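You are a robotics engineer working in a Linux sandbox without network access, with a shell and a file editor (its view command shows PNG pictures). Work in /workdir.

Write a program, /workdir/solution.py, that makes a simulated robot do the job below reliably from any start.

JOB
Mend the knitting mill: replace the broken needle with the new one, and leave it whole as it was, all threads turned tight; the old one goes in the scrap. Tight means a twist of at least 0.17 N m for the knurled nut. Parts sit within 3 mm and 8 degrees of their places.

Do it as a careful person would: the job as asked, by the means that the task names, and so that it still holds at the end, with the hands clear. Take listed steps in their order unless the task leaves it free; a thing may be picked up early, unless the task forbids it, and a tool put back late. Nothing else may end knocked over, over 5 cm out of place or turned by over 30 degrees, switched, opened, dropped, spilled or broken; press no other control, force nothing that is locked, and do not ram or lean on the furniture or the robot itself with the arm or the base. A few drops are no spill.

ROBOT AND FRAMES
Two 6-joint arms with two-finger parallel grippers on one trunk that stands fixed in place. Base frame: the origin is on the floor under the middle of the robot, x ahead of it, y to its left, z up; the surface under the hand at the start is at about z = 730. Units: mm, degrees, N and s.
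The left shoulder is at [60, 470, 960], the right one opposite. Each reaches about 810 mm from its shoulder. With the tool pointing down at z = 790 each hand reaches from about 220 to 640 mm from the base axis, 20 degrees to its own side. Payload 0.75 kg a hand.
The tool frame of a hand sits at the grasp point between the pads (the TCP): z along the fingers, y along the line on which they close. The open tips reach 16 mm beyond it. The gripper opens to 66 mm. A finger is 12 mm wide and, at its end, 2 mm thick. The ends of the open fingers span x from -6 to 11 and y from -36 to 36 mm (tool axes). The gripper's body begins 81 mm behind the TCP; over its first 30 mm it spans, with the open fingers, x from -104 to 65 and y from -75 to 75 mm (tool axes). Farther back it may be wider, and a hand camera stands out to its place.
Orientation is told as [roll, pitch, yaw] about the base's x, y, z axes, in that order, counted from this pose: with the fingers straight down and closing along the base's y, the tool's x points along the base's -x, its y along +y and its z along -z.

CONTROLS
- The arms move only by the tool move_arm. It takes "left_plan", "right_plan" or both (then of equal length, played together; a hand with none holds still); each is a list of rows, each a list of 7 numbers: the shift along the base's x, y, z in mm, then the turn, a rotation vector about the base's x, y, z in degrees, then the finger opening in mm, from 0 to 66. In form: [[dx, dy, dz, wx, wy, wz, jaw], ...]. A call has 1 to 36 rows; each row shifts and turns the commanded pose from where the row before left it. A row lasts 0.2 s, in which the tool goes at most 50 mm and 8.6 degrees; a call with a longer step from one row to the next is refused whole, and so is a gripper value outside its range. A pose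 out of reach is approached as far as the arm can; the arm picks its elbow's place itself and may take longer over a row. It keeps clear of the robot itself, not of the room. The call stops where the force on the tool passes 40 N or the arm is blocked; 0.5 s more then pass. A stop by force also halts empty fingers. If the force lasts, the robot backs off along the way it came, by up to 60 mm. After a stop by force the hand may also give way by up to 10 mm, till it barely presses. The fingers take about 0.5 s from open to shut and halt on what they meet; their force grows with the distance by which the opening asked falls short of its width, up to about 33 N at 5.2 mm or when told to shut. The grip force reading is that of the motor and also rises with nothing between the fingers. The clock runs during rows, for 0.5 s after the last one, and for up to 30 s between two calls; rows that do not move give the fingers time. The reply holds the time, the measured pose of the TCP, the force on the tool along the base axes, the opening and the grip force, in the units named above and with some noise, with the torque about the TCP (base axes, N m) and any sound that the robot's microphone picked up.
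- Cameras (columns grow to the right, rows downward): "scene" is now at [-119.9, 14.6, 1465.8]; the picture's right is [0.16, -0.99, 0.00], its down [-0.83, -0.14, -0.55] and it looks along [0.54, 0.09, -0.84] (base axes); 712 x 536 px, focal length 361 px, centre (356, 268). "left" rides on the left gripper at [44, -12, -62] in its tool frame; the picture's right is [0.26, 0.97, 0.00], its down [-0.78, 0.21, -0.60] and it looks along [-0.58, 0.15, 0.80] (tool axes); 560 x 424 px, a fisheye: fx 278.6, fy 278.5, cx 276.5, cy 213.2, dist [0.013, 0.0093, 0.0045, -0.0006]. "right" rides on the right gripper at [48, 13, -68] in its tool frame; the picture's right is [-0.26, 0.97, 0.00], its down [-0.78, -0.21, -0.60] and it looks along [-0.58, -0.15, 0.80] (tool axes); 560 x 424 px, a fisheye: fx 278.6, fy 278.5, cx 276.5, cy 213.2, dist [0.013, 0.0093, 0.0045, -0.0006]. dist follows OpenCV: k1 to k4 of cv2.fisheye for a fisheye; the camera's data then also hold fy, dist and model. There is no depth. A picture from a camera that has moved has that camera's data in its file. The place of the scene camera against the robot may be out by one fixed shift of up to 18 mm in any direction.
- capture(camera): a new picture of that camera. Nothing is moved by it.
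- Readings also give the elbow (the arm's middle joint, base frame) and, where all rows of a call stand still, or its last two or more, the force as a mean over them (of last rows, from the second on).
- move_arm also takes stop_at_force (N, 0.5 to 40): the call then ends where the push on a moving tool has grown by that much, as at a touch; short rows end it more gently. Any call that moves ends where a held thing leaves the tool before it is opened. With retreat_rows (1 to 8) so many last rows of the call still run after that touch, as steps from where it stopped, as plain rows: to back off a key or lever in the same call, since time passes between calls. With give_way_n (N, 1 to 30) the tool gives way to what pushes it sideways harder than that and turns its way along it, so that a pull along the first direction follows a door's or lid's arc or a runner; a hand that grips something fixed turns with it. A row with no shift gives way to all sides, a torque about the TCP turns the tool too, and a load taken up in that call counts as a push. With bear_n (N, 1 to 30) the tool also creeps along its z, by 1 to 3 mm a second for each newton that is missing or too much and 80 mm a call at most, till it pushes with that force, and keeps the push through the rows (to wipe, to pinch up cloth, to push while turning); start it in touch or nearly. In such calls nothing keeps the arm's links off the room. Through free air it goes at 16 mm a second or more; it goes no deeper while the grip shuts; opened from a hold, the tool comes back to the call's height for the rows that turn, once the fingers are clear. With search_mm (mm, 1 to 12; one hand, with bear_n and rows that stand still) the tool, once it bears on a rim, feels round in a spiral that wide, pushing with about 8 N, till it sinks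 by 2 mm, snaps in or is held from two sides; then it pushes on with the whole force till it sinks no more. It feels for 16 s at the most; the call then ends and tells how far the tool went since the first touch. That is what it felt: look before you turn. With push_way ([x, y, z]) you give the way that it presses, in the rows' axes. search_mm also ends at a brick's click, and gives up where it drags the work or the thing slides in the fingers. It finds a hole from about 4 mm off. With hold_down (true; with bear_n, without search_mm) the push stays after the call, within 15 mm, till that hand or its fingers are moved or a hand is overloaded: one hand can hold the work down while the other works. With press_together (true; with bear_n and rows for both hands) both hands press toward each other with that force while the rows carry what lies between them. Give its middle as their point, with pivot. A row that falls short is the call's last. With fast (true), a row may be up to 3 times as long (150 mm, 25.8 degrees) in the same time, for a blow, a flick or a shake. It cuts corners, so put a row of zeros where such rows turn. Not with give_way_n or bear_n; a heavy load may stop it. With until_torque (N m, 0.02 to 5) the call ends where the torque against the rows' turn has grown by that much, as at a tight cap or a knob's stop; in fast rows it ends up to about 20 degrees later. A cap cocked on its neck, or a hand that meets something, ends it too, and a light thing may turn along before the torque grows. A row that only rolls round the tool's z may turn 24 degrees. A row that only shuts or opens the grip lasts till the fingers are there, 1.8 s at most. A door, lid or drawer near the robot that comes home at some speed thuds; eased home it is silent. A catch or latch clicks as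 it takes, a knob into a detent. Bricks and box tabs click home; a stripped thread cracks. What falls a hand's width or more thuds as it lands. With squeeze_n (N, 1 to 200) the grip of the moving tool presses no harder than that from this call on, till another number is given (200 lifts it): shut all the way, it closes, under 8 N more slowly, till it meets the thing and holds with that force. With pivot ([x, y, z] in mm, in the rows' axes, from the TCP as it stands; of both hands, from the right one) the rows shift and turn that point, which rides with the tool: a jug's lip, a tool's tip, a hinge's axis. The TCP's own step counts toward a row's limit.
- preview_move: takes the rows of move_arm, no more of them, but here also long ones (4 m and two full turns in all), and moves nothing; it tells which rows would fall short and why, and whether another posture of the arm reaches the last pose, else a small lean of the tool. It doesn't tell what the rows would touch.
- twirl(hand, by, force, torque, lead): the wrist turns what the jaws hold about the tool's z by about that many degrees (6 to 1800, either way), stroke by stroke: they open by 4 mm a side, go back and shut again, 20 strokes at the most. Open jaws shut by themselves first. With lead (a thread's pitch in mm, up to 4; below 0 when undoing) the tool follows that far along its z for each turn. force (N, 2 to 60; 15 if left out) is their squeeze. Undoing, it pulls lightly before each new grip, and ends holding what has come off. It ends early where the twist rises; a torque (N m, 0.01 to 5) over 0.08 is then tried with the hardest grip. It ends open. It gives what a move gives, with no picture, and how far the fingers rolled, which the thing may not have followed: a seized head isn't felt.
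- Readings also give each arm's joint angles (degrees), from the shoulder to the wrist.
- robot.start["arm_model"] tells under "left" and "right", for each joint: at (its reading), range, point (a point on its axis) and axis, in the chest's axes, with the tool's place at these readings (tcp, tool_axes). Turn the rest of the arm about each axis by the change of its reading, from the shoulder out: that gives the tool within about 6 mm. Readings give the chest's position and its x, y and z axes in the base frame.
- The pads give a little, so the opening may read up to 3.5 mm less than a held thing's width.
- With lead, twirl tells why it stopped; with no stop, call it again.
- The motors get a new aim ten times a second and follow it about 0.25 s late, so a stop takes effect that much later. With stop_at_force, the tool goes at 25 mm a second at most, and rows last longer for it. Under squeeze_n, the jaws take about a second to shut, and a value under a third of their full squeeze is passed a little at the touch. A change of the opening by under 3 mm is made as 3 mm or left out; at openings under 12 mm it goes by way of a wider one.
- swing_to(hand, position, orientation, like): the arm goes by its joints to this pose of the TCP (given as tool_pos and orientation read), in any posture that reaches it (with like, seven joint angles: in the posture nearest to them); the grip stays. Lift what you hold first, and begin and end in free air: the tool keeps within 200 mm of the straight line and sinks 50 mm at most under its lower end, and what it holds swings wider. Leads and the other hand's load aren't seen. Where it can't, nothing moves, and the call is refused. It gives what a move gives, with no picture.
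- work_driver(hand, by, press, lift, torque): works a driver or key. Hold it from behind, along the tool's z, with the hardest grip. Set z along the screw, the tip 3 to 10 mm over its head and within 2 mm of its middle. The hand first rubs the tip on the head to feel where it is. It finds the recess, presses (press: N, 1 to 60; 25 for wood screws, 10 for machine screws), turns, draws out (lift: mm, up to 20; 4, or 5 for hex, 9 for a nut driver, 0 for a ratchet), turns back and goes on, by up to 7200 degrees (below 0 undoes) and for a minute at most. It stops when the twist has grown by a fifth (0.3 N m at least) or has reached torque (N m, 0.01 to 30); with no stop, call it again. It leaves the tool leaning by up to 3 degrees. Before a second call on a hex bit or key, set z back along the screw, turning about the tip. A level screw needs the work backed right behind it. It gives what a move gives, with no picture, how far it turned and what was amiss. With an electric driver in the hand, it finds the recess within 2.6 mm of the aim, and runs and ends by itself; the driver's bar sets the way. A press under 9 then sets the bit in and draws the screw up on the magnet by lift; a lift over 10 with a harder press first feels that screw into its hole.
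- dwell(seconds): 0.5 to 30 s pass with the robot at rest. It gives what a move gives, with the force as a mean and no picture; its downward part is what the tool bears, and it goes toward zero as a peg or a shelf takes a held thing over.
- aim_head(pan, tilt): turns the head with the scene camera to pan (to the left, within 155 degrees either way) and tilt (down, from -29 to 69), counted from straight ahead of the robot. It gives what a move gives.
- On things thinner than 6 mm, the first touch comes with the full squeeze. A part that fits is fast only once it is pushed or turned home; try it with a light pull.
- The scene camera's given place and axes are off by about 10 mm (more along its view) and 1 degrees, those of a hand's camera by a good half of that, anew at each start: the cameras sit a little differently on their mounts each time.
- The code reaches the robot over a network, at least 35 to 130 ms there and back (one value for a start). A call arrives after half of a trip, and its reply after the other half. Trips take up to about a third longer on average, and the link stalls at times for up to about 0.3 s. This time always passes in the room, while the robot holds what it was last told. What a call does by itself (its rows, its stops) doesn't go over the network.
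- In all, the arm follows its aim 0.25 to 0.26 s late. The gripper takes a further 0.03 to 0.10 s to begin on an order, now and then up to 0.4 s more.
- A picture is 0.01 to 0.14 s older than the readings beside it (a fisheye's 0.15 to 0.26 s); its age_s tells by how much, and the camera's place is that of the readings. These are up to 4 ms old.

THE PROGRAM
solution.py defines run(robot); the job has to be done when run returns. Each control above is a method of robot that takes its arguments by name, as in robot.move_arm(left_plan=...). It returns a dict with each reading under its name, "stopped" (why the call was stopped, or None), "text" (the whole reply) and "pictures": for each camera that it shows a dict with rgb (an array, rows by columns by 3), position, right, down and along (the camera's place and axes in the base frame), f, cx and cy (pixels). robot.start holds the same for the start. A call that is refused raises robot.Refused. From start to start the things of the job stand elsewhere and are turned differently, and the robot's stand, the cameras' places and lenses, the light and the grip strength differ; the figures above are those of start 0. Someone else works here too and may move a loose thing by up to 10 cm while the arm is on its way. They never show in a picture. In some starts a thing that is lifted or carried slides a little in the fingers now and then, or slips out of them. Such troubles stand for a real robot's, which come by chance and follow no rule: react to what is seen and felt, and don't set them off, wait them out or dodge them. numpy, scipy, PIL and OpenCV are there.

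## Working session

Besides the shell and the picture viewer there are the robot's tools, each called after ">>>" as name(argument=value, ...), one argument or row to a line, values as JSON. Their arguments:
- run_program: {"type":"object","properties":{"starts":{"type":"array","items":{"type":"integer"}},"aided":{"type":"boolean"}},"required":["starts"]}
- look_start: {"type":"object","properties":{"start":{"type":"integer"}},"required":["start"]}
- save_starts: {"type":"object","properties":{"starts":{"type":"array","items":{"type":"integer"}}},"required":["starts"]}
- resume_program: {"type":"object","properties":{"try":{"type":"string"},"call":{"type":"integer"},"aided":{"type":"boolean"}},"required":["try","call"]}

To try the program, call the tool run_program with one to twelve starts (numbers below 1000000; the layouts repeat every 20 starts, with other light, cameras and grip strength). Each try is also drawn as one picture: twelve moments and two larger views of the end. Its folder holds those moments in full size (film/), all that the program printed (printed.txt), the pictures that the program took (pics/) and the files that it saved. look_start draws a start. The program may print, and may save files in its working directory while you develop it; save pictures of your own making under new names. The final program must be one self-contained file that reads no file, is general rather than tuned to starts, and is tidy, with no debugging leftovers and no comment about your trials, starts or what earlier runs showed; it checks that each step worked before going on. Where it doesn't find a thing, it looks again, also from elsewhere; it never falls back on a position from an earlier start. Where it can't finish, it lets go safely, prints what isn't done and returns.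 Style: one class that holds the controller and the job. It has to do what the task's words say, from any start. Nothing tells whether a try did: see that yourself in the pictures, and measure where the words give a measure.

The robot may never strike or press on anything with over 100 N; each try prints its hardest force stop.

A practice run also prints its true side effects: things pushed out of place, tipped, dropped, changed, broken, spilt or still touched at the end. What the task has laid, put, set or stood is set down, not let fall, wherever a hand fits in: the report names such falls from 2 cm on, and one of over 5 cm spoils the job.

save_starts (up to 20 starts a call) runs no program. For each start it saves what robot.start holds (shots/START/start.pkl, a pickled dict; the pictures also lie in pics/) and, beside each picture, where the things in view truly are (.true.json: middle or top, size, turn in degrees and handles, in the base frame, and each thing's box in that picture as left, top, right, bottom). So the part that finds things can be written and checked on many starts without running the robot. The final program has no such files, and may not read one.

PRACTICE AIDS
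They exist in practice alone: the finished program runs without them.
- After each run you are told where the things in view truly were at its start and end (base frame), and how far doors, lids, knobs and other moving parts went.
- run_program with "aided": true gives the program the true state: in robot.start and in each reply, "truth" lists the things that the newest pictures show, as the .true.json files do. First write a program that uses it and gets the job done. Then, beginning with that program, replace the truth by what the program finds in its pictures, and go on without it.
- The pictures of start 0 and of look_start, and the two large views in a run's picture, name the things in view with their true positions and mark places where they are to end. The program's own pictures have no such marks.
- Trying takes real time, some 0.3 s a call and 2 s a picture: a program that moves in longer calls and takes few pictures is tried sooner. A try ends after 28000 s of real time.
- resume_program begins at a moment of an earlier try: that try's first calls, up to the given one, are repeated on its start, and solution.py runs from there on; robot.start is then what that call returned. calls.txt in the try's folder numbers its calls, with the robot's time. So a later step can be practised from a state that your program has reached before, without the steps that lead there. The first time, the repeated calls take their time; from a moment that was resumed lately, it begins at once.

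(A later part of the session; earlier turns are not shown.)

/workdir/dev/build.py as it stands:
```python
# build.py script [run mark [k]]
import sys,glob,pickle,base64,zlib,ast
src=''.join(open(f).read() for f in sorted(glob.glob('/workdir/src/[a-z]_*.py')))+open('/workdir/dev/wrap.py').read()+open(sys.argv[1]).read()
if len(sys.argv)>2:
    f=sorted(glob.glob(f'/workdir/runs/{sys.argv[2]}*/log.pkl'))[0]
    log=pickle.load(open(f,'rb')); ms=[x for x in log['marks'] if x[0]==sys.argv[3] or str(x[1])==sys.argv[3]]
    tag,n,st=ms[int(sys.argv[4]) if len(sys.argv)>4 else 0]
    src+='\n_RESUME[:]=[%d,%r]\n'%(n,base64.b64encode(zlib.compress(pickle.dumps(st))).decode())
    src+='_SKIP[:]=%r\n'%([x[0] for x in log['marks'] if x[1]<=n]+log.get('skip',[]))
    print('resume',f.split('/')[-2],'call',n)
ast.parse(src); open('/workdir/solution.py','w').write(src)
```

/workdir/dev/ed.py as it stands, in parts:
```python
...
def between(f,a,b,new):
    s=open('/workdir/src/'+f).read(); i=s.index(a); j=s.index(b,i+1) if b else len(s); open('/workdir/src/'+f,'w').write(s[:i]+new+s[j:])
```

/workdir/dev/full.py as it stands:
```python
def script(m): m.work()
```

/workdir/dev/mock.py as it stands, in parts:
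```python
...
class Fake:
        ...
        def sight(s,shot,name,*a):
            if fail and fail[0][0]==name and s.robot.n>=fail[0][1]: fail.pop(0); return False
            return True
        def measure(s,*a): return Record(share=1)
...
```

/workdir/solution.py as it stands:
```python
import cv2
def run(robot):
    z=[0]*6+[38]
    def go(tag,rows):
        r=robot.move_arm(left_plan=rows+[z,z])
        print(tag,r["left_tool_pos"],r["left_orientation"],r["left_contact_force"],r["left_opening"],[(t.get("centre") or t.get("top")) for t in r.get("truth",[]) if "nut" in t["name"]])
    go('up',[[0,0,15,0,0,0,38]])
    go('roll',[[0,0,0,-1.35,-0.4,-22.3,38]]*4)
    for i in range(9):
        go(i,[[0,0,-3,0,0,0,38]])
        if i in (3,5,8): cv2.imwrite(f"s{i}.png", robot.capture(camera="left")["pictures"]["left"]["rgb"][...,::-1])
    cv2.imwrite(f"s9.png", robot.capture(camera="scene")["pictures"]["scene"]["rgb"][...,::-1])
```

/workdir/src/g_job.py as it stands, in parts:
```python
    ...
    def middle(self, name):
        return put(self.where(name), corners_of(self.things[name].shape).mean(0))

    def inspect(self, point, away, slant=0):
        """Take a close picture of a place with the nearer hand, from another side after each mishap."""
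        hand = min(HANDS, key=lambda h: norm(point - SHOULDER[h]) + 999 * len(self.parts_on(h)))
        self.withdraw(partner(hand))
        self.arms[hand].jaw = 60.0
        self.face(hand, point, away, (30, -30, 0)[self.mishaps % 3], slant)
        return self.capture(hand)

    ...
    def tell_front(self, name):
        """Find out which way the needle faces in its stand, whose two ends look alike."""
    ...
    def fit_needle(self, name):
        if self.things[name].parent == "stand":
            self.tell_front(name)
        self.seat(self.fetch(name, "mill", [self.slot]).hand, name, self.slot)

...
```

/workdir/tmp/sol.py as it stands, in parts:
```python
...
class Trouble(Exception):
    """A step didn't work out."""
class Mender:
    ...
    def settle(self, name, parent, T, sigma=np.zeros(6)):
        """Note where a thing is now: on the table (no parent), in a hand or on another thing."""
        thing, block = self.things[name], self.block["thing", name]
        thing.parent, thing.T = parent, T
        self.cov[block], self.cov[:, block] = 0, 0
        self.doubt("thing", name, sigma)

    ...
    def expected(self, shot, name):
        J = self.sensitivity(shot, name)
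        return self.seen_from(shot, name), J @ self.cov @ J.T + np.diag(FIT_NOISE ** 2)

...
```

```bash
cd /workdir && python - <<'EOF'
import sys; sys.path.insert(0,'dev')
from ed import *
between('g_job.py','    def tell_front(self, name):','    def fit_needle(self, name):','''    def tell_front(self, name):
        """Find out which way the needle faces in its stand, whose two ends look alike."""
        shot, votes = self.inspect(self.middle(name), 80), []
        if not self.sight(shot, "stand"):
            raise Trouble("the stand isn't where it was")
        for T in IN_STAND:
            self.settle(name, "stand", T, [0.5, 0.5, 0.5, 1, 1, 1])
            fit = self.measure(shot, name, *self.expected(shot, name))
            votes.append(fit.count * fit.share)
        self.settle(name, "stand", IN_STAND[np.argmax(votes)])
        if max(votes) < 1.3 * min(votes) + 5:
            raise Trouble(f"the front of the {name} isn't to be made out")

''')
EOF
grep -n "def measure\|def sight\|def spot" dev/mock.py
```

```text
29:        def sight(s,shot,name,*a):
32:        def measure(s,*a): return Record(share=1)
33:        def spot(s,shot,name,headings=(),ground=0):
```

```bash
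cd /workdir && sed -i 's/        def measure(s,\*a): return Record(share=1)/        def measure(s,shot,name,*a): return Record(share=1,count=30+15*s.things[name].T[0,0])/' dev/mock.py && timeout 570 python dev/mock.py 2 19 2>&1 | tail -8 | cut -c1-200; python dev/build.py dev/full.py; wc -l solution.py; df -h /workdir | tail -1
```

```text
ring goal 0 58
The mill is mended.
layout 2 calls 387 cpu 11

ring goal 0 56
The mill is mended.
layout 19 calls 399 cpu 14

1867 solution.py
/dev/vda        252G  2.9G   79G   4% /
```

>>> run_program(
  starts=[318,312,400,401,402,403,404,405,406,407,408,409],
)

```text
start 318: the program ran to its end; ended at 919 s after 523 calls; force stops 0; side effects: none; picture: runs/040_start318/film.png
truly, at the start (base frame, mm): knitting mill middle [293.0, -32.0, 779.0], turned -53.0 degrees; needle middle [323.0, -77.0, 816.0], turned -53.0 degrees; needle middle [340.0, -55.0, 816.0], turned -23.0 degrees; needle middle [344.0, -27.0, 816.0], turned 7.0 degrees; needle middle [333.0, -1.0, 816.0], turned 37.0 degrees; needle middle [311.0, 16.0, 816.0], turned 67.0 degrees; needle middle [283.0, 20.0, 816.0], turned 97.0 degrees; needle middle [258.0, 9.0, 816.0], turned 127.0 degrees; needle middle [240.0, -13.0, 816.0], turned 157.0 degrees; needle middle [532.0, -215.0, 774.0], turned -79.0 degrees; needle middle [247.0, -67.0, 816.0], turned -143.0 degrees; needle middle [269.0, -84.0, 816.0], turned -113.0 degrees; needle middle [297.0, -87.0, 816.0], turned -83.0 degrees; needle ring middle [290.0, -34.0, 828.0], turned -53.0 degrees; yarn guide middle [355.0, 15.0, 825.0], turned -53.0 degrees; knurled nut middle [233.0, 41.0, 830.0], turned -53.0 degrees
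truly, at the end (base frame, mm): knitting mill middle [294.0, -30.0, 779.0], turned -58.0 degrees; needle middle [320.0, -78.0, 816.0], turned -58.0 degrees; needle middle [339.0, -57.0, 816.0], turned -28.0 degrees; needle middle [345.0, -30.0, 816.0], turned 2.0 degrees; needle middle [337.0, -4.0, 816.0], turned 32.0 degrees; needle middle [317.0, 16.0, 816.0], turned 62.0 degrees; needle middle [290.0, 21.0, 816.0], turned 92.0 degrees; needle middle [263.0, 14.0, 816.0], turned 122.0 degrees; needle middle [244.0, -7.0, 816.0], turned 152.0 degrees; needle middle [238.0, -34.0, 816.0], turned -178.0 degrees; needle middle [246.0, -60.0, 816.0], turned -148.0 degrees; needle middle [266.0, -80.0, 816.0], turned -118.0 degrees; needle middle [293.0, -86.0, 816.0], turned -88.0 degrees; needle ring middle [292.0, -33.0, 828.0], turned -59.0 degrees; yarn guide middle [361.0, 11.0, 825.0], turned -58.0 degrees; knurled nut middle [242.0, 48.0, 830.0], turned 33.0 degrees
The mill is mended.

start 312: the program ran to its end; ended at 890 s after 495 calls; force stops 0; side effects: none; picture: runs/040_start312/film.png
truly, at the start (base frame, mm): knitting mill middle [317.0, 43.0, 779.0], turned -89.0 degrees; needle middle [315.0, -11.0, 816.0], turned -89.0 degrees; needle middle [341.0, -3.0, 816.0], turned -59.0 degrees; needle middle [361.0, 17.0, 816.0], turned -29.0 degrees; needle middle [368.0, 44.0, 816.0], turned 1.0 degrees; needle middle [360.0, 71.0, 816.0], turned 31.0 degrees; needle middle [340.0, 90.0, 816.0], turned 61.0 degrees; needle middle [313.0, 97.0, 816.0], turned 91.0 degrees; needle middle [286.0, 89.0, 816.0], turned 121.0 degrees; needle middle [447.0, -171.0, 774.0], turned -80.0 degrees; needle middle [260.0, 42.0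, 816.0], turned -179.0 degrees; needle middle [267.0, 15.0, 816.0], turned -149.0 degrees; needle middle [287.0, -4.0, 816.0], turned -119.0 degrees; needle ring middle [314.0, 43.0, 828.0], turned -89.0 degrees; yarn guide middle [395.0, 44.0, 825.0], turned -89.0 degrees; knurled nut middle [313.0, 137.0, 830.0], turned -89.0 degrees
truly, at the end (base frame, mm): knitting mill middle [315.0, 43.0, 779.0], turned -92.0 degrees; needle middle [310.0, -10.0, 816.0], turned -92.0 degrees; needle middle [337.0, -4.0, 816.0], turned -62.0 degrees; needle middle [357.0, 15.0, 816.0], turned -32.0 degrees; needle middle [365.0, 42.0, 816.0], turned -2.0 degrees; needle middle [359.0, 69.0, 816.0], turned 29.0 degrees; needle middle [340.0, 89.0, 816.0], turned 59.0 degrees; needle middle [313.0, 97.0, 816.0], turned 89.0 degrees; needle middle [286.0, 90.0, 816.0], turned 119.0 degrees; needle middle [265.0, 71.0, 816.0], turned 149.0 degrees; needle middle [258.0, 45.0, 816.0], turned 178.0 degrees; needle middle [264.0, 18.0, 816.0], turned -151.0 degrees; needle middle [283.0, -2.0, 816.0], turned -121.0 degrees; needle ring middle [311.0, 44.0, 828.0], turned -92.0 degrees; yarn guide middle [393.0, 41.0, 825.0], turned -92.0 degrees; knurled nut middle [314.0, 137.0, 830.0], turned -16.0 degrees
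The mill is mended.

start 400: the program ran to its end; ended at 904 s after 513 calls; force stops 0; side effects: none; picture: runs/040_start400/film.png
truly, at the start (base frame, mm): knitting mill middle [319.0, 18.0, 779.0], turned -95.0 degrees; needle middle [311.0, -35.0, 816.0], turned -95.0 degrees; needle middle [339.0, -30.0, 816.0], turned -65.0 degrees; needle middle [360.0, -12.0, 816.0], turned -35.0 degrees; needle middle [369.0, 14.0, 816.0], turned -5.0 degrees; needle middle [364.0, 42.0, 816.0], turned 25.0 degrees; needle middle [346.0, 63.0, 816.0], turned 55.0 degrees; needle middle [320.0, 72.0, 816.0], turned 85.0 degrees; needle middle [292.0, 67.0, 816.0], turned 115.0 degrees; needle middle [473.0, -269.0, 774.0], turned -82.0 degrees; needle middle [262.0, 23.0, 816.0], turned 175.0 degrees; needle middle [267.0, -4.0, 816.0], turned -155.0 degrees; needle middle [285.0, -26.0, 816.0], turned -125.0 degrees; needle ring middle [315.0, 19.0, 828.0], turned -95.0 degrees; yarn guide middle [397.0, 12.0, 825.0], turned -95.0 degrees; knurled nut middle [323.0, 112.0, 830.0], turned -95.0 degrees
truly, at the end (base frame, mm): knitting mill middle [315.0, 12.0, 779.0], turned -99.0 degrees; needle middle [304.0, -41.0, 816.0], turned -99.0 degrees; needle middle [331.0, -38.0, 816.0], turned -69.0 degrees; needle middle [354.0, -21.0, 816.0], turned -39.0 degrees; needle middle [365.0, 4.0, 816.0], turned -9.0 degrees; needle middle [362.0, 32.0, 816.0], turned 21.0 degrees; needle middle [345.0, 54.0, 816.0], turned 51.0 degrees; needle middle [320.0, 65.0, 816.0], turned 81.0 degrees; needle middle [292.0, 62.0, 816.0], turned 111.0 degrees; needle middle [270.0, 46.0, 816.0], turned 141.0 degrees; needle middle [259.0, 20.0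, 816.0], turned 171.0 degrees; needle middle [262.0, -8.0, 816.0], turned -159.0 degrees; needle middle [278.0, -30.0, 816.0], turned -129.0 degrees; needle ring middle [312.0, 11.0, 828.0], turned -99.0 degrees; yarn guide middle [392.0, 0.0, 825.0], turned -99.0 degrees; knurled nut middle [326.0, 105.0, 830.0], turned -68.0 degrees
The mill is mended.

start 401: the program ran to its end; ended at 978 s after 536 calls; force stops 0; side effects: none; picture: runs/040_start401/film.png
truly, at the start (base frame, mm): knitting mill middle [342.0, 52.0, 779.0], turned -108.0 degrees; needle middle [323.0, 1.0, 816.0], turned -108.0 degrees; needle middle [351.0, 0.0, 816.0], turned -78.0 degrees; needle middle [375.0, 13.0, 816.0], turned -48.0 degrees; needle middle [390.0, 36.0, 816.0], turned -18.0 degrees; needle middle [392.0, 64.0, 816.0], turned 12.0 degrees; needle middle [379.0, 89.0, 816.0], turned 42.0 degrees; needle middle [355.0, 104.0, 816.0], turned 72.0 degrees; needle middle [327.0, 106.0, 816.0], turned 102.0 degrees; needle middle [475.0, -201.0, 774.0], turned -118.0 degrees; needle middle [287.0, 69.0, 816.0], turned 162.0 degrees; needle middle [286.0, 41.0, 816.0], turned -168.0 degrees; needle middle [299.0, 16.0, 816.0], turned -138.0 degrees; needle ring middle [339.0, 53.0, 828.0], turned -108.0 degrees; yarn guide middle [417.0, 28.0, 825.0], turned -108.0 degrees; knurled nut middle [367.0, 142.0, 830.0], turned -108.0 degrees
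truly, at the end (base frame, mm): knitting mill middle [343.0, 45.0, 779.0], turned -99.0 degrees; needle middle [331.0, -8.0, 816.0], turned -99.0 degrees; needle middle [359.0, -5.0, 816.0], turned -69.0 degrees; needle middle [381.0, 12.0, 816.0], turned -39.0 degrees; needle middle [393.0, 37.0, 816.0], turned -9.0 degrees; needle middle [390.0, 64.0, 816.0], turned 21.0 degrees; needle middle [373.0, 87.0, 816.0], turned 51.0 degrees; needle middle [348.0, 98.0, 816.0], turned 81.0 degrees; needle middle [320.0, 95.0, 816.0], turned 111.0 degrees; needle middle [298.0, 79.0, 816.0], turned 141.0 degrees; needle middle [286.0, 53.0, 816.0], turned 171.0 degrees; needle middle [290.0, 26.0, 816.0], turned -159.0 degrees; needle middle [306.0, 3.0, 816.0], turned -129.0 degrees; needle ring middle [340.0, 45.0, 828.0], turned -99.0 degrees; yarn guide middle [420.0, 33.0, 825.0], turned -99.0 degrees; knurled nut middle [354.0, 138.0, 830.0], turned 4.0 degrees
The mill is mended.

start 402: the program ran to its end; ended at 962 s after 560 calls; force stops 0; side effects: none; picture: runs/040_start402/film.png
truly, at the start (base frame, mm): knitting mill middle [287.0, -87.0, 779.0], turned -39.0 degrees; needle middle [327.0, -124.0, 816.0], turned -39.0 degrees; needle middle [339.0, -98.0, 816.0], turned -9.0 degrees; needle middle [336.0, -70.0, 816.0], turned 21.0 degrees; needle middle [320.0, -48.0, 816.0], turned 51.0 degrees; needle middle [294.0, -36.0, 816.0], turned 81.0 degrees; needle middle [266.0, -39.0, 816.0], turned 111.0 degrees; needle middle [244.0, -55.0, 816.0], turned 141.0 degrees; needle middle [232.0, -80.0, 816.0], turned 171.0 degrees; needle middle [507.0, -274.0, 774.0], turned -101.0 degrees; needle middle [251.0, -131.0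, 816.0], turned -129.0 degrees; needle middle [276.0, -143.0, 816.0], turned -99.0 degrees; needle middle [304.0, -140.0, 816.0], turned -69.0 degrees; needle ring middle [285.0, -89.0, 828.0], turned -39.0 degrees; yarn guide middle [337.0, -26.0, 825.0], turned -39.0 degrees; knurled nut middle [213.0, -29.0, 830.0], turned -39.0 degrees
truly, at the end (base frame, mm): knitting mill middle [305.0, -92.0, 779.0], turned -44.0 degrees; needle middle [342.0, -131.0, 816.0], turned -44.0 degrees; needle middle [355.0, -107.0, 816.0], turned -14.0 degrees; needle middle [355.0, -79.0, 816.0], turned 16.0 degrees; needle middle [340.0, -55.0, 816.0], turned 46.0 degrees; needle middle [316.0, -42.0, 816.0], turned 76.0 degrees; needle middle [288.0, -42.0, 816.0], turned 106.0 degrees; needle middle [264.0, -57.0, 816.0], turned 136.0 degrees; needle middle [251.0, -81.0, 816.0], turned 166.0 degrees; needle middle [251.0, -109.0, 816.0], turned -164.0 degrees; needle middle [266.0, -133.0, 816.0], turned -134.0 degrees; needle middle [290.0, -147.0, 816.0], turned -104.0 degrees; needle middle [318.0, -146.0, 816.0], turned -74.0 degrees; needle ring middle [303.0, -93.0, 828.0], turned -44.0 degrees; yarn guide middle [359.0, -35.0, 825.0], turned -44.0 degrees; knurled nut middle [235.0, -29.0, 830.0], turned 55.0 degrees
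The mill is mended.

start 403: the program ran to its end; ended at 876 s after 482 calls; force stops 0; side effects: none; picture: runs/040_start403/film.png
truly, at the start (base frame, mm): knitting mill middle [299.0, -39.0, 779.0], turned -52.0 degrees; needle middle [329.0, -84.0, 816.0], turned -52.0 degrees; needle middle [346.0, -61.0, 816.0], turned -22.0 degrees; needle middle [350.0, -34.0, 816.0], turned 8.0 degrees; needle middle [339.0, -8.0, 816.0], turned 38.0 degrees; needle middle [317.0, 9.0, 816.0], turned 68.0 degrees; needle middle [289.0, 13.0, 816.0], turned 98.0 degrees; needle middle [263.0, 2.0, 816.0], turned 128.0 degrees; needle middle [246.0, -20.0, 816.0], turned 158.0 degrees; needle middle [516.0, -87.0, 774.0], turned -77.0 degrees; needle middle [253.0, -74.0, 816.0], turned -142.0 degrees; needle middle [275.0, -91.0, 816.0], turned -112.0 degrees; needle middle [303.0, -94.0, 816.0], turned -82.0 degrees; needle ring middle [296.0, -41.0, 828.0], turned -52.0 degrees; yarn guide middle [361.0, 9.0, 825.0], turned -52.0 degrees; knurled nut middle [239.0, 34.0, 830.0], turned -52.0 degrees
truly, at the end (base frame, mm): knitting mill middle [296.0, -38.0, 779.0], turned -52.0 degrees; needle middle [327.0, -82.0, 816.0], turned -52.0 degrees; needle middle [344.0, -60.0, 816.0], turned -22.0 degrees; needle middle [347.0, -33.0, 816.0], turned 8.0 degrees; needle middle [336.0, -7.0, 816.0], turned 38.0 degrees; needle middle [314.0, 10.0, 816.0], turned 68.0 degrees; needle middle [286.0, 13.0, 816.0], turned 98.0 degrees; needle middle [261.0, 3.0, 816.0], turned 128.0 degrees; needle middle [244.0, -20.0, 816.0], turned 158.0 degrees; needle middle [240.0, -47.0, 816.0], turned -172.0 degrees; needle middle [251.0, -73.0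, 816.0], turned -142.0 degrees; needle middle [274.0, -90.0, 816.0], turned -112.0 degrees; needle middle [301.0, -93.0, 816.0], turned -82.0 degrees; needle ring middle [293.0, -40.0, 828.0], turned -52.0 degrees; yarn guide middle [358.0, 10.0, 825.0], turned -52.0 degrees; knurled nut middle [236.0, 34.0, 830.0], turned 73.0 degrees
The mill is mended.

start 404: the program ran to its end; ended at 968 s after 527 calls; force stops 0; side effects: none; picture: runs/040_start404/film.png
truly, at the start (base frame, mm): knitting mill middle [323.0, -154.0, 779.0], turned -68.0 degrees; needle middle [340.0, -205.0, 816.0], turned -68.0 degrees; needle middle [363.0, -188.0, 816.0], turned -38.0 degrees; needle middle [374.0, -162.0, 816.0], turned -8.0 degrees; needle middle [370.0, -135.0, 816.0], turned 22.0 degrees; needle middle [353.0, -112.0, 816.0], turned 52.0 degrees; needle middle [328.0, -101.0, 816.0], turned 82.0 degrees; needle middle [300.0, -105.0, 816.0], turned 112.0 degrees; needle middle [278.0, -122.0, 816.0], turned 142.0 degrees; needle middle [513.0, -205.0, 774.0], turned -101.0 degrees; needle middle [270.0, -175.0, 816.0], turned -158.0 degrees; needle middle [287.0, -198.0, 816.0], turned -128.0 degrees; needle middle [313.0, -208.0, 816.0], turned -98.0 degrees; needle ring middle [320.0, -155.0, 828.0], turned -68.0 degrees; yarn guide middle [396.0, -124.0, 825.0], turned -68.0 degrees; knurled nut middle [285.0, -68.0, 830.0], turned -68.0 degrees
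truly, at the end (base frame, mm): knitting mill middle [318.0, -137.0, 779.0], turned -67.0 degrees; needle middle [336.0, -188.0, 816.0], turned -67.0 degrees; needle middle [358.0, -170.0, 816.0], turned -37.0 degrees; needle middle [369.0, -145.0, 816.0], turned -7.0 degrees; needle middle [364.0, -117.0, 816.0], turned 23.0 degrees; needle middle [348.0, -95.0, 816.0], turned 51.0 degrees; needle middle [321.0, -85.0, 816.0], turned 83.0 degrees; needle middle [294.0, -89.0, 816.0], turned 113.0 degrees; needle middle [272.0, -106.0, 816.0], turned 143.0 degrees; needle middle [262.0, -132.0, 816.0], turned 173.0 degrees; needle middle [266.0, -160.0, 816.0], turned -157.0 degrees; needle middle [283.0, -182.0, 816.0], turned -127.0 degrees; needle middle [309.0, -192.0, 816.0], turned -96.0 degrees; needle ring middle [315.0, -137.0, 828.0], turned -67.0 degrees; yarn guide middle [390.0, -106.0, 825.0], turned -67.0 degrees; knurled nut middle [278.0, -52.0, 830.0], turned -20.0 degrees
do_up_nut: the right nut isn't where it was
The mill is mended.

start 405: the program ran to its end; ended at 974 s after 563 calls; force stops 0; side effects: none; picture: runs/040_start405/film.png
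truly, at the start (base frame, mm): knitting mill middle [310.0, -34.0, 779.0], turned -97.0 degrees; needle middle [299.0, -87.0, 816.0], turned -97.0 degrees; needle middle [327.0, -84.0, 816.0], turned -67.0 degrees; needle middle [349.0, -67.0, 816.0], turned -37.0 degrees; needle middle [360.0, -41.0, 816.0], turned -7.0 degrees; needle middle [356.0, -13.0, 816.0], turned 23.0 degrees; needle middle [339.0, 9.0, 816.0], turned 53.0 degrees; needle middle [314.0, 20.0, 816.0], turned 83.0 degrees; needle middle [286.0, 16.0, 816.0], turned 113.0 degrees; needle middle [482.0, -296.0, 774.0], turned -83.0 degrees; needle middle [253.0, -27.0, 816.0], turned 173.0 degrees; needle middle [257.0, -55.0, 816.0], turned -157.0 degrees; needle middle [274.0, -77.0, 816.0], turned -127.0 degrees; needle ring middle [307.0, -34.0, 828.0], turned -97.0 degrees; yarn guide middle [387.0, -44.0, 825.0], turned -97.0 degrees; knurled nut middle [319.0, 59.0, 830.0], turned -97.0 degrees
truly, at the end (base frame, mm): knitting mill middle [310.0, -35.0, 779.0], turned -98.0 degrees; needle middle [300.0, -87.0, 816.0], turned -98.0 degrees; needle middle [349.0, -67.0, 816.0], turned -38.0 degrees; needle middle [360.0, -41.0, 816.0], turned -8.0 degrees; needle middle [357.0, -13.0, 816.0], turned 23.0 degrees; needle middle [340.0, 9.0, 816.0], turned 52.0 degrees; needle middle [314.0, 19.0, 816.0], turned 82.0 degrees; needle middle [286.0, 16.0, 816.0], turned 113.0 degrees; needle middle [264.0, -2.0, 816.0], turned 142.0 degrees; needle middle [254.0, -27.0, 816.0], turned 172.0 degrees; needle middle [257.0, -55.0, 816.0], turned -158.0 degrees; needle middle [274.0, -77.0, 816.0], turned -128.0 degrees; needle ring middle [307.0, -34.0, 828.0], turned -98.0 degrees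; yarn guide middle [388.0, -45.0, 825.0], turned -98.0 degrees; knurled nut middle [319.0, 59.0, 830.0], turned 175.0 degrees; knurled nut middle [294.0, -127.0, 830.0], turned 10.0 degrees
fit_ring: the ring doesn't sit in its place
The mill is mended.

start 406: the program ran to its end; ended at 927 s after 521 calls; force stops 0; side effects: none; picture: runs/040_start406/film.png
truly, at the start (base frame, mm): knitting mill middle [380.0, -39.0, 779.0], turned -81.0 degrees; needle middle [385.0, -93.0, 816.0], turned -81.0 degrees; needle middle [410.0, -81.0, 816.0], turned -51.0 degrees; needle middle [427.0, -59.0, 816.0], turned -21.0 degrees; needle middle [430.0, -31.0, 816.0], turned 9.0 degrees; needle middle [419.0, -5.0, 816.0], turned 39.0 degrees; needle middle [396.0, 11.0, 816.0], turned 69.0 degrees; needle middle [368.0, 14.0, 816.0], turned 99.0 degrees; needle middle [343.0, 3.0, 816.0], turned 129.0 degrees; needle middle [520.0, -250.0, 774.0], turned -87.0 degrees; needle middle [323.0, -47.0, 816.0], turned -171.0 degrees; needle middle [334.0, -73.0, 816.0], turned -141.0 degrees; needle middle [357.0, -90.0, 816.0], turned -111.0 degrees; needle ring middle [377.0, -39.0, 828.0], turned -81.0 degrees; yarn guide middle [457.0, -27.0, 825.0], turned -81.0 degrees; knurled nut middle [362.0, 54.0, 830.0], turned -81.0 degrees
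truly, at the end (base frame, mm): knitting mill middle [374.0, -39.0, 779.0], turned -85.0 degrees; needle middle [375.0, -92.0, 816.0], turned -86.0 degrees; needle middle [401.0, -83.0, 816.0], turned -56.0 degrees; needle middle [419.0, -62.0, 816.0], turned -26.0 degrees; needle middle [424.0, -35.0, 816.0], turned 5.0 degrees; needle middle [415.0, -9.0, 816.0], turned 34.0 degrees; needle middle [394.0, 10.0, 816.0], turned 64.0 degrees; needle middle [366.0, 15.0, 816.0], turned 94.0 degrees; needle middle [340.0, 5.0, 816.0], turned 125.0 degrees; needle middle [322.0, -16.0, 816.0], turned 155.0 degrees; needle middle [317.0, -43.0, 816.0], turned -175.0 degrees; needle middle [326.0, -69.0, 816.0], turned -146.0 degrees; needle middle [347.0, -87.0, 816.0], turned -116.0 degrees; needle ring middle [371.0, -39.0, 828.0], turned -85.0 degrees; yarn guide middle [452.0, -32.0, 825.0], turned -85.0 degrees; knurled nut middle [363.0, 55.0, 830.0], turned -117.0 degrees
The mill is mended.

start 407: the program ran to its end; ended at 900 s after 506 calls; force stops 0; side effects: none; picture: runs/040_start407/film.png
truly, at the start (base frame, mm): knitting mill middle [372.0, -77.0, 779.0], turned -85.0 degrees; needle middle [373.0, -132.0, 816.0], turned -85.0 degrees; needle middle [399.0, -122.0, 816.0], turned -55.0 degrees; needle middle [417.0, -100.0, 816.0], turned -25.0 degrees; needle middle [422.0, -73.0, 816.0], turned 5.0 degrees; needle middle [413.0, -47.0, 816.0], turned 35.0 degrees; needle middle [391.0, -29.0, 816.0], turned 65.0 degrees; needle middle [364.0, -24.0, 816.0], turned 95.0 degrees; needle middle [337.0, -34.0, 816.0], turned 125.0 degrees; needle middle [478.0, -307.0, 774.0], turned -95.0 degrees; needle middle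 [315.0, -82.0, 816.0], turned -175.0 degrees; needle middle [324.0, -109.0, 816.0], turned -145.0 degrees; needle middle [346.0, -127.0, 816.0], turned -115.0 degrees; needle ring middle [368.0, -78.0, 828.0], turned -85.0 degrees; yarn guide middle [450.0, -71.0, 825.0], turned -85.0 degrees; knurled nut middle [360.0, 16.0, 830.0], turned -85.0 degrees
truly, at the end (base frame, mm): knitting mill middle [370.0, -71.0, 779.0], turned -85.0 degrees; needle middle [372.0, -125.0, 816.0], turned -85.0 degrees; needle middle [398.0, -115.0, 816.0], turned -55.0 degrees; needle middle [416.0, -94.0, 816.0], turned -25.0 degrees; needle middle [420.0, -67.0, 816.0], turned 5.0 degrees; needle middle [410.0, -40.0, 816.0], turned 36.0 degrees; needle middle [389.0, -22.0, 816.0], turned 66.0 degrees; needle middle [362.0, -18.0, 816.0], turned 96.0 degrees; needle middle [335.0, -28.0, 816.0], turned 125.0 degrees; needle middle [317.0, -49.0, 816.0], turned 155.0 degrees; needle middle [313.0, -77.0, 816.0], turned -174.0 degrees; needle middle [323.0, -103.0, 816.0], turned -145.0 degrees; needle middle [344.0, -121.0, 816.0], turned -115.0 degrees; needle ring middle [366.0, -71.0, 828.0], turned -84.0 degrees; yarn guide middle [448.0, -64.0, 825.0], turned -85.0 degrees; knurled nut middle [358.0, 22.0, 830.0], turned -152.0 degrees
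The mill is mended.

start 408: the program ran to its end; ended at 1032 s after 569 calls; force stops 0; side effects: none; picture: runs/040_start408/film.png
truly, at the start (base frame, mm): knitting mill middle [330.0, 10.0, 779.0], turned -63.0 degrees; needle middle [352.0, -39.0, 816.0], turned -63.0 degrees; needle middle [373.0, -21.0, 816.0], turned -33.0 degrees; needle middle [381.0, 6.0, 816.0], turned -3.0 degrees; needle middle [375.0, 33.0, 816.0], turned 27.0 degrees; needle middle [357.0, 54.0, 816.0], turned 57.0 degrees; needle middle [330.0, 63.0, 816.0], turned 87.0 degrees; needle middle [303.0, 57.0, 816.0], turned 117.0 degrees; needle middle [282.0, 38.0, 816.0], turned 147.0 degrees; needle middle [453.0, -194.0, 774.0], turned -89.0 degrees; needle middle [279.0, -16.0, 816.0], turned -153.0 degrees; needle middle [298.0, -37.0, 816.0], turned -123.0 degrees; needle middle [324.0, -45.0, 816.0], turned -93.0 degrees; needle ring middle [327.0, 9.0, 828.0], turned -63.0 degrees; yarn guide middle [400.0, 46.0, 825.0], turned -63.0 degrees; knurled nut middle [285.0, 92.0, 830.0], turned -63.0 degrees
truly, at the end (base frame, mm): knitting mill middle [331.0, 9.0, 779.0], turned -64.0 degrees; needle middle [352.0, -40.0, 816.0], turned -64.0 degrees; needle middle [373.0, -22.0, 816.0], turned -34.0 degrees; needle middle [382.0, 4.0, 816.0], turned -4.0 degrees; needle middle [376.0, 32.0, 816.0], turned 26.0 degrees; needle middle [358.0, 53.0, 816.0], turned 56.0 degrees; needle middle [332.0, 61.0, 816.0], turned 86.0 degrees; needle middle [304.0, 56.0, 816.0], turned 116.0 degrees; needle middle [283.0, 38.0, 816.0], turned 146.0 degrees; needle middle [274.0, 11.0, 816.0], turned 176.0 degrees; needle middle [280.0, -16.0,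 816.0], turned -154.0 degrees; needle middle [298.0, -37.0, 816.0], turned -124.0 degrees; needle middle [324.0, -46.0, 816.0], turned -94.0 degrees; needle ring middle [329.0, 8.0, 828.0], turned -64.0 degrees; yarn guide middle [401.0, 44.0, 825.0], turned -64.0 degrees; knurled nut middle [287.0, 92.0, 830.0], turned 2.0 degrees
take_ring_off: the ring isn't between the fingers
fit_needle: the front of the new needle isn't to be made out
The mill is mended.

start 409: the program ran to its end; ended at 929 s after 531 calls; force stops 0; side effects: none; picture: runs/040_start409/film.png
truly, at the start (base frame, mm): knitting mill middle [390.0, -6.0, 779.0], turned -75.0 degrees; needle middle [401.0, -60.0, 816.0], turned -75.0 degrees; needle middle [425.0, -46.0, 816.0], turned -45.0 degrees; needle middle [439.0, -21.0, 816.0], turned -15.0 degrees; needle middle [439.0, 7.0, 816.0], turned 15.0 degrees; needle middle [425.0, 31.0, 816.0], turned 45.0 degrees; needle middle [401.0, 45.0, 816.0], turned 75.0 degrees; needle middle [373.0, 45.0, 816.0], turned 105.0 degrees; needle middle [349.0, 31.0, 816.0], turned 135.0 degrees; needle middle [477.0, -222.0, 774.0], turned -79.0 degrees; needle middle [335.0, -21.0, 816.0], turned -165.0 degrees; needle middle [348.0, -45.0, 816.0], turned -135.0 degrees; needle middle [373.0, -59.0, 816.0], turned -105.0 degrees; needle ring middle [387.0, -7.0, 828.0], turned -75.0 degrees; yarn guide middle [466.0, 14.0, 825.0], turned -75.0 degrees; knurled nut middle [363.0, 84.0, 830.0], turned -75.0 degrees
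truly, at the end (base frame, mm): knitting mill middle [392.0, 0.0, 779.0], turned -75.0 degrees; needle middle [403.0, -53.0, 816.0], turned -75.0 degrees; needle middle [427.0, -39.0, 816.0], turned -45.0 degrees; needle middle [440.0, -15.0, 816.0], turned -15.0 degrees; needle middle [440.0, 13.0, 816.0], turned 15.0 degrees; needle middle [426.0, 37.0, 816.0], turned 45.0 degrees; needle middle [402.0, 51.0, 816.0], turned 75.0 degrees; needle middle [375.0, 50.0, 816.0], turned 105.0 degrees; needle middle [350.0, 37.0, 816.0], turned 135.0 degrees; needle middle [336.0, 12.0, 816.0], turned 165.0 degrees; needle middle [337.0, -15.0, 816.0], turned -165.0 degrees; needle middle [351.0, -39.0, 816.0], turned -135.0 degrees; needle middle [374.0, -54.0, 816.0], turned -105.0 degrees; needle ring middle [389.0, -1.0, 828.0], turned -75.0 degrees; yarn guide middle [467.0, 20.0, 825.0], turned -75.0 degrees; knurled nut middle [364.0, 89.0, 830.0], turned 21.0 degrees
The mill is mended.
```

```bash
cd /workdir && rm -rf runs/040*/pics; grep -n "TROUBLE" -B22 -A32 runs/040_start405/notes.txt | cut -c1-140; grep -n "TROUBLE" -B3 -A8 runs/040_start404/notes.txt | cut -c1-160;  grep -n "TROUBLE" -B9 -A10 runs/040_start408/notes.txt | cut -c1-160
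```

```text
136-238  681 == mark fit_needle new needle t 461.1
137-238  682 grip right ring [-57. -48.  28.   0.  -0. 130.] [ 49.  23. 125.   0.  32.  -9.]
138-240  687 pic 46 right ring True 0.78 0.88 [-0.8  0.5 -0.   0.1  0.1 -0.1]
139-244  691   draw -0.0 [-1.1 -0.3  5.5 -0.2  0.  -0.1] [7.4, 8.4, -10.4] 5.0
140-245  693   draw -0.0 [-1.3 -1.  10.4 -0.2  0.2  0. ] [5.9, 7.9, -10.8] 5.0
141-248  700 pic 47 right mill True 0.84 0.76 [-0.6 -0.6 -0.6 -0.1  0.  -0.1]
142-248  700 pic 47 right ring True 0.79 0.92 [ 0.2 -0.1 -0.1  0.1  0.2 -0.1]
143-251  704 pic 48 right mill True 0.84 0.77 [ 0.2  0.2  0.   0.  -0.  -0. ]
144-251  704 pic 48 right ring True 0.85 0.95 [-0. -0. -0. -0.  0.  0.]
145-253  707 sink ring (7, 2, 15) [-0.1 -0.6 18.5 -0.1 -0.2 -0.1]
146-254  709   sink 0.0 [ 0.5  2.3 15.6  0.4 -0.1  0. ] [1.0, 1.8, 8.6]
147-255  711   sink 0.0 [ 0.8  2.7 14.   0.5 -0.2 -0.2] [0.4, 3.5, 11.7]
148-256  713   sink 0.0 [ 0.7  2.7 13.6  0.6 -0.2 -0.2] [0.3, 3.6, 11.8]
149-257  716   sink 2.0 [ 0.2  2.9 11.7  0.6 -0.2 -0.2] [1.3, 4.7, 14.4]
150-258  718   sink 2.0 [-0.1  2.7  8.9 -0.   0.2 -0.3] [-8.2, -15.2, 7.8]
151-259  721   sink 2.0 [-0.5  3.5  7.1  0.4  0.   0.1] [0.1, 4.9, 11.4]
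152-259  721 sink ring (1, 4, 15) [-0.5  3.5  7.1  0.4  0.   0.1]
153-260  724   sink 0.0 [-0.4  3.3  6.8  0.4  0.  -0.1] [-3.4, -2.8, 12.9]
154-261  727   sink 2.0 [-0.3  3.6  5.5  0.5 -0.2  0. ] [-0.7, 3.6, 16.0]
155-262  730   sink 4.0 [-0.5  3.7  4.8  0.5 -0.2  0. ] [-7.7, -15.1, 13.1]
156-266  742 pic 49 right mill True 0.51 0.43 [ 0.2  0.3  0.4  0.1 -0.1  0. ]
157-266  742 pic 49 right ring True 0.9 1.03 [ 0.2  2.9 15.3 -0.  -0.1 -0.2]
158:266  742 TROUBLE Trouble("the ring doesn't sit in its place") ['fit_ring', 'seat']
159-266  742 == mark trouble t 504.3
160-270  750 pic 50 scene mill True 0.9 0.84 [-0.7  0.1 -0.3  0.  -0.2  0.1]
161-270  750 pic 50 scene tray True 0.73 0.87 [-0.  -0.1 -0.1  0.  -0.  -0. ]
162-270  750 pic 50 scene stand True 0.72 1.05 [-0.1 -0.1 -0.   0.   0.  -0. ]
163-272  754 pic 51 right mill True 0.94 0.87 [-0.4 -0.   0.2  0.  -0.   0. ]
164-272  754 pic 51 right ring True 0.92 1.0 [-0.1 -0.1 -0.1  0.3 -0.1  0.1]
165-272  754 == mark recovered t 519.1
166-272  755 grip right ring [-57. -48.  28.   0.  -0. 130.] [ 65.  24.  97.  -0.  59. -57.]
167-274  759 pic 52 right mill True 0.86 0.87 [ 0.3 -0.2 -0.4 -0.1  0.  -0. ]
168-279  763   reach grip False 3 [1.1 0.4 0.5] [ 0.3  0.5 -0.5 -0.1 -0.1  0.2]
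169-281  768   draw -0.0 [-0.3 -0.   4.7  0.1  0.1  0. ] [-2.0, -3.1, -9.7] 5.0
170-282  770   draw -0.0 [-0.4 -0.8 14.3  0.   0.   0. ] [-1.4, -1.9, -9.9] 5.0
171-283  772   draw -0.0 [-0.5 -0.6 18.9  0.   0.   0. ] [-1.3, -2.8, -8.8] 5.0
172-284  773 pic 53 right mill True 0.76 0.73 [ 0.   0.   0.2  0.  -0.  -0.1]
173-284  774 pic 53 right ring True 0.77 0.88 [-0.8  0.9  0.2 -0.   0.5 -0.2]
174-286  780   reach rise True 2 [0.3 1.5 0.5] [-0.2 -0.2  0.  -0.1 -0.1  0. ]
175-287  781 pic 54 right mill True 0.77 0.7 [ 0.  -0.1 -0.  -0.  -0.   0. ]
176-287  781 pic 54 right ring True 0.78 0.97 [-0.1  0.1  0.  -0.1  0.  -0. ]
177-288  783   reach rise True 1 [ -0.2   0.  -10.9] [-0.1  0.2 -1.7  0.2 -0.2  0. ]
178-291  789 pic 55 right mill True 0.75 0.73 [-0.2 -0.2 -0.2 -0.   0.  -0. ]
179-291  789 pic 55 right ring True 0.77 0.93 [-0.   0.1  0.  -0.   0.   0. ]
180-294  793 pic 56 right mill True 0.78 0.75 [ 0.   0.   0.1  0.  -0.   0. ]
181-294  793 pic 56 right ring True 0.85 0.95 [-0.  0.  0. -0. -0.  0.]
182-295  794 sink ring (7, 2, 15) [-0.7  0.5 19.4  0.3 -0.1 -0.1]
183-296  796   sink 0.0 [-1.  -0.8 12.2 -0.3  0.1 -0. ] [1.8, 4.8, 4.8]
184-297  797   sink 0.0 [-0.8 -0.2  7.  -0.2  0.2 -0. ] [1.5, 3.4, 5.9]
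185-297  797 sink ring (1, 4, 15) [-0.8 -0.2  7.  -0.2  0.2 -0. ]
186-298  798   sink 0.0 [-0.6  0.2  1.2 -0.1  0.1 -0. ] [1.9, 3.4, 5.5]
187-302  803 pic 57 right mill True 0.77 0.76 [-0.   0.1  0.1  0.   0.   0. ]
188-302  803 pic 57 right ring True 0.95 0.92 [-0.7 -0.   0.4 -0.2 -0.   0. ]
189-302  803 == mark fit_ring ring t 558.0
190-302  803 grip left left nut [ 0.  0. 24.  0. -0.  0.] [-15.  26. 120.   0.  34.  -9.]
200-391 1137   draw -2.0 [-0.2 -1.3  9.7 -0.2  0.1 -0.1] [2.8, 0.2, -7.1] 21.8
201-394 1144 pic 64 right mill True 0.66 0.61 [ 0.9  0.6  0.3 -0.  -0.1  0.1]
202-394 1144 pic 64 right right nut False 0.0 0.0 [-0. -0.  0.  0. -0. -0.]
203:394 1144 TROUBLE Trouble("the right nut isn't where it was") ['do_up_nut', 'enter', 'look']
204-394 1144 == mark trouble t 743.3
205-395 1146   draw -0.0 [-0.8 -1.5 37.  -0.2  0.2  0. ] [-1.1, 0.8, -8.8] 21.8
206-396 1147   draw -0.0 [-0.6 -1.6 48.9 -0.1  0.1 -0. ] [-0.9, -0.8, -7.8] 21.8
207-397 1148   draw -0.0 [-0.2 -2.  60.4 -0.2  0.   0.1] [0.3, -0.4, -8.8] 21.8
208-399 1153 pic 65 scene mill True 0.81 0.82 [ 0.7 -0.5 -0.3  0.   0.1 -0.1]
209-399 1153 pic 65 scene tray True 0.72 0.99 [ 0.1  0.1 -0.1  0.   0.   0. ]
210-399 1153 pic 65 scene stand True 0.75 1.02 [ 0.1  0.3 -0.2  0.  -0.   0. ]
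211-399 1153 == mark recovered t 750.6
127-215  697   draw -0.0 [-1.2  0.3 13.   0.3  0.1 -0. ] [0.1, 1.3, -9.5] 5.0
128-216  699   draw -0.0 [-0.6 -0.4 18.   0.1 -0.  -0. ] [4.1, -5.8, -6.2] 5.0
129-217  700 pic 40 left mill True 0.9 0.87 [-0.4 -0.9  0.6 -0.1 -0.   0. ]
130-217  700 pic 40 left ring True 0.85 0.86 [ 0.1 -0.2  0.2  0.2 -0.   0.1]
131-219  702   reach rise True 2 [-0.2  0.7 -1.6] [ 0.1  0.4 -0.5  0.2 -0.   0. ]
132-220  703 pic 41 left mill True 0.89 0.84 [ 0.   0.1 -0.2 -0.   0.  -0. ]
133-220  704 pic 41 left ring True 0.83 0.89 [-0.   0.   0.   0.  -0.1 -0. ]
134-225  709   reach rise True 5 [  0.1   0.3 -11.2] [-0.8  0.  -0.1  0.   0.  -0.1]
135-226  711   ! move_arm ['t: 427.2', 'stopped in row 4 (left hand): the held thing left the tool; the commanded pose is now the measured one']
136:226  711 TROUBLE Trouble("the ring isn't between the fingers") ['take_ring_off', 'park', 'pick_up', 'lift', 'check_grip']
137-226  711 == mark trouble t 427.2
138-231  717 pic 42 scene mill True 0.6 0.44 [ 0.4  0.1 -0.1 -0.1 -0.1  0.1]
139-231  717 pic 42 scene tray True 0.82 0.99 [ 0.4 -0.3 -0.6  0.   0.1 -0. ]
140-231  717 pic 42 scene stand True 0.71 0.69 [-0.1 -0.2 -0.3  0.  -0.   0.2]
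141-233  721 pic 43 left mill True 0.87 0.87 [-0.3  1.9  0.3  0.2  0.   0. ]
142-233  721 pic 43 left ring True 0.91 0.98 [-0.3  0.1 -0.1  0.1 -0.1  0.1]
143-233  721 == mark recovered t 441.9
144-233  721 grip left ring [ 57.  48.  28.  -0.  -0. -50.] [-53.  35.  80.   0.  65. -31.]
145-235  726 pic 44 left mill True 0.87 0.82 [ 0.3 -0.5 -0.2 -0.  -0.  -0. ]
146-240  734   draw -0.0 [0.1 0.4 3.5 0.1 0.1 0.1] [-0.9, 1.1, -10.5] 5.0
--
165-266  788   draw -0.0 [ 0.   0.2 16.7 -0.  -0.  -0. ] [-0.6, 2.8, -8.6] 4.2
166-267  789   draw -0.0 [ 0.3  0.6 28.8 -0.  -0.1 -0.1] [0.0, 2.3, -9.3] 4.2
167-270  800 pic 50 left tray True 0.99 0.84 [-1.6 -0.1  1.9 -0.2  0.1 -0.8]
168-270  800 pic 50 left old needle True 0.8 0.8 [-0.3 -0.2  0.4 -0.1  0.4 -0.2]
169-271  802 sink old needle (-2, 0) [6.2 1.1 4.8 0.  0.3 0. ]
170-272  804   sink 0.0 [-0.3  0.5  1.   0.1  0.2 -0.2] [4.6, -0.5, 5.3]
171-273  805   sink 0.0 [-1.6  1.9  0.2  0.3  0.  -0.3] [-15.0, 3.5, 9.4]
172-277  812 == mark scrap_needle old needle t 521.7
173-281  819 pic 52 right stand True 0.9 0.83 [-0.7  0.3 -0.5  0.1  0.1 -1. ]
174:281  819 TROUBLE Trouble("the front of the new needle isn't to be made out") ['fit_needle', 'tell_front']
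175-281  819 == mark trouble t 532.1
176-283  823 pic 53 scene mill True 0.78 0.71 [-0.3  0.5 -0.   0.  -0.   0.2]
177-283  823 pic 53 scene tray True 0.9 0.97 [ 0.2 -0.2 -0.1 -0.   0.   0. ]
178-283  823 pic 53 scene stand True 0.78 0.87 [-0.   0.2 -0.3  0.  -0.  -0. ]
179-285  827 pic 54 right stand True 1.0 0.98 [ 0.2  0.2  0.1 -0.   0.   0. ]
180-285  827 pic 54 right new needle True 1.0 1.27 [-0.1 -0.   0.   0.4  0.1  0.3]
181-285  827 == mark recovered t 541.3
182-287  830 pic 55 right stand True 1.0 1.01 [-0.2  0.  -0.1  0.   0.  -0. ]
183-287  830 grip right new needle [  0.  -3.  60.  -0.  -0. -90.] [  35.   38.   85.    0.   57. -146.]
184-290  837 pic 56 right stand True 0.99 0.87 [ 0.5  0.2  0.1 -0.   0.   0. ]
```

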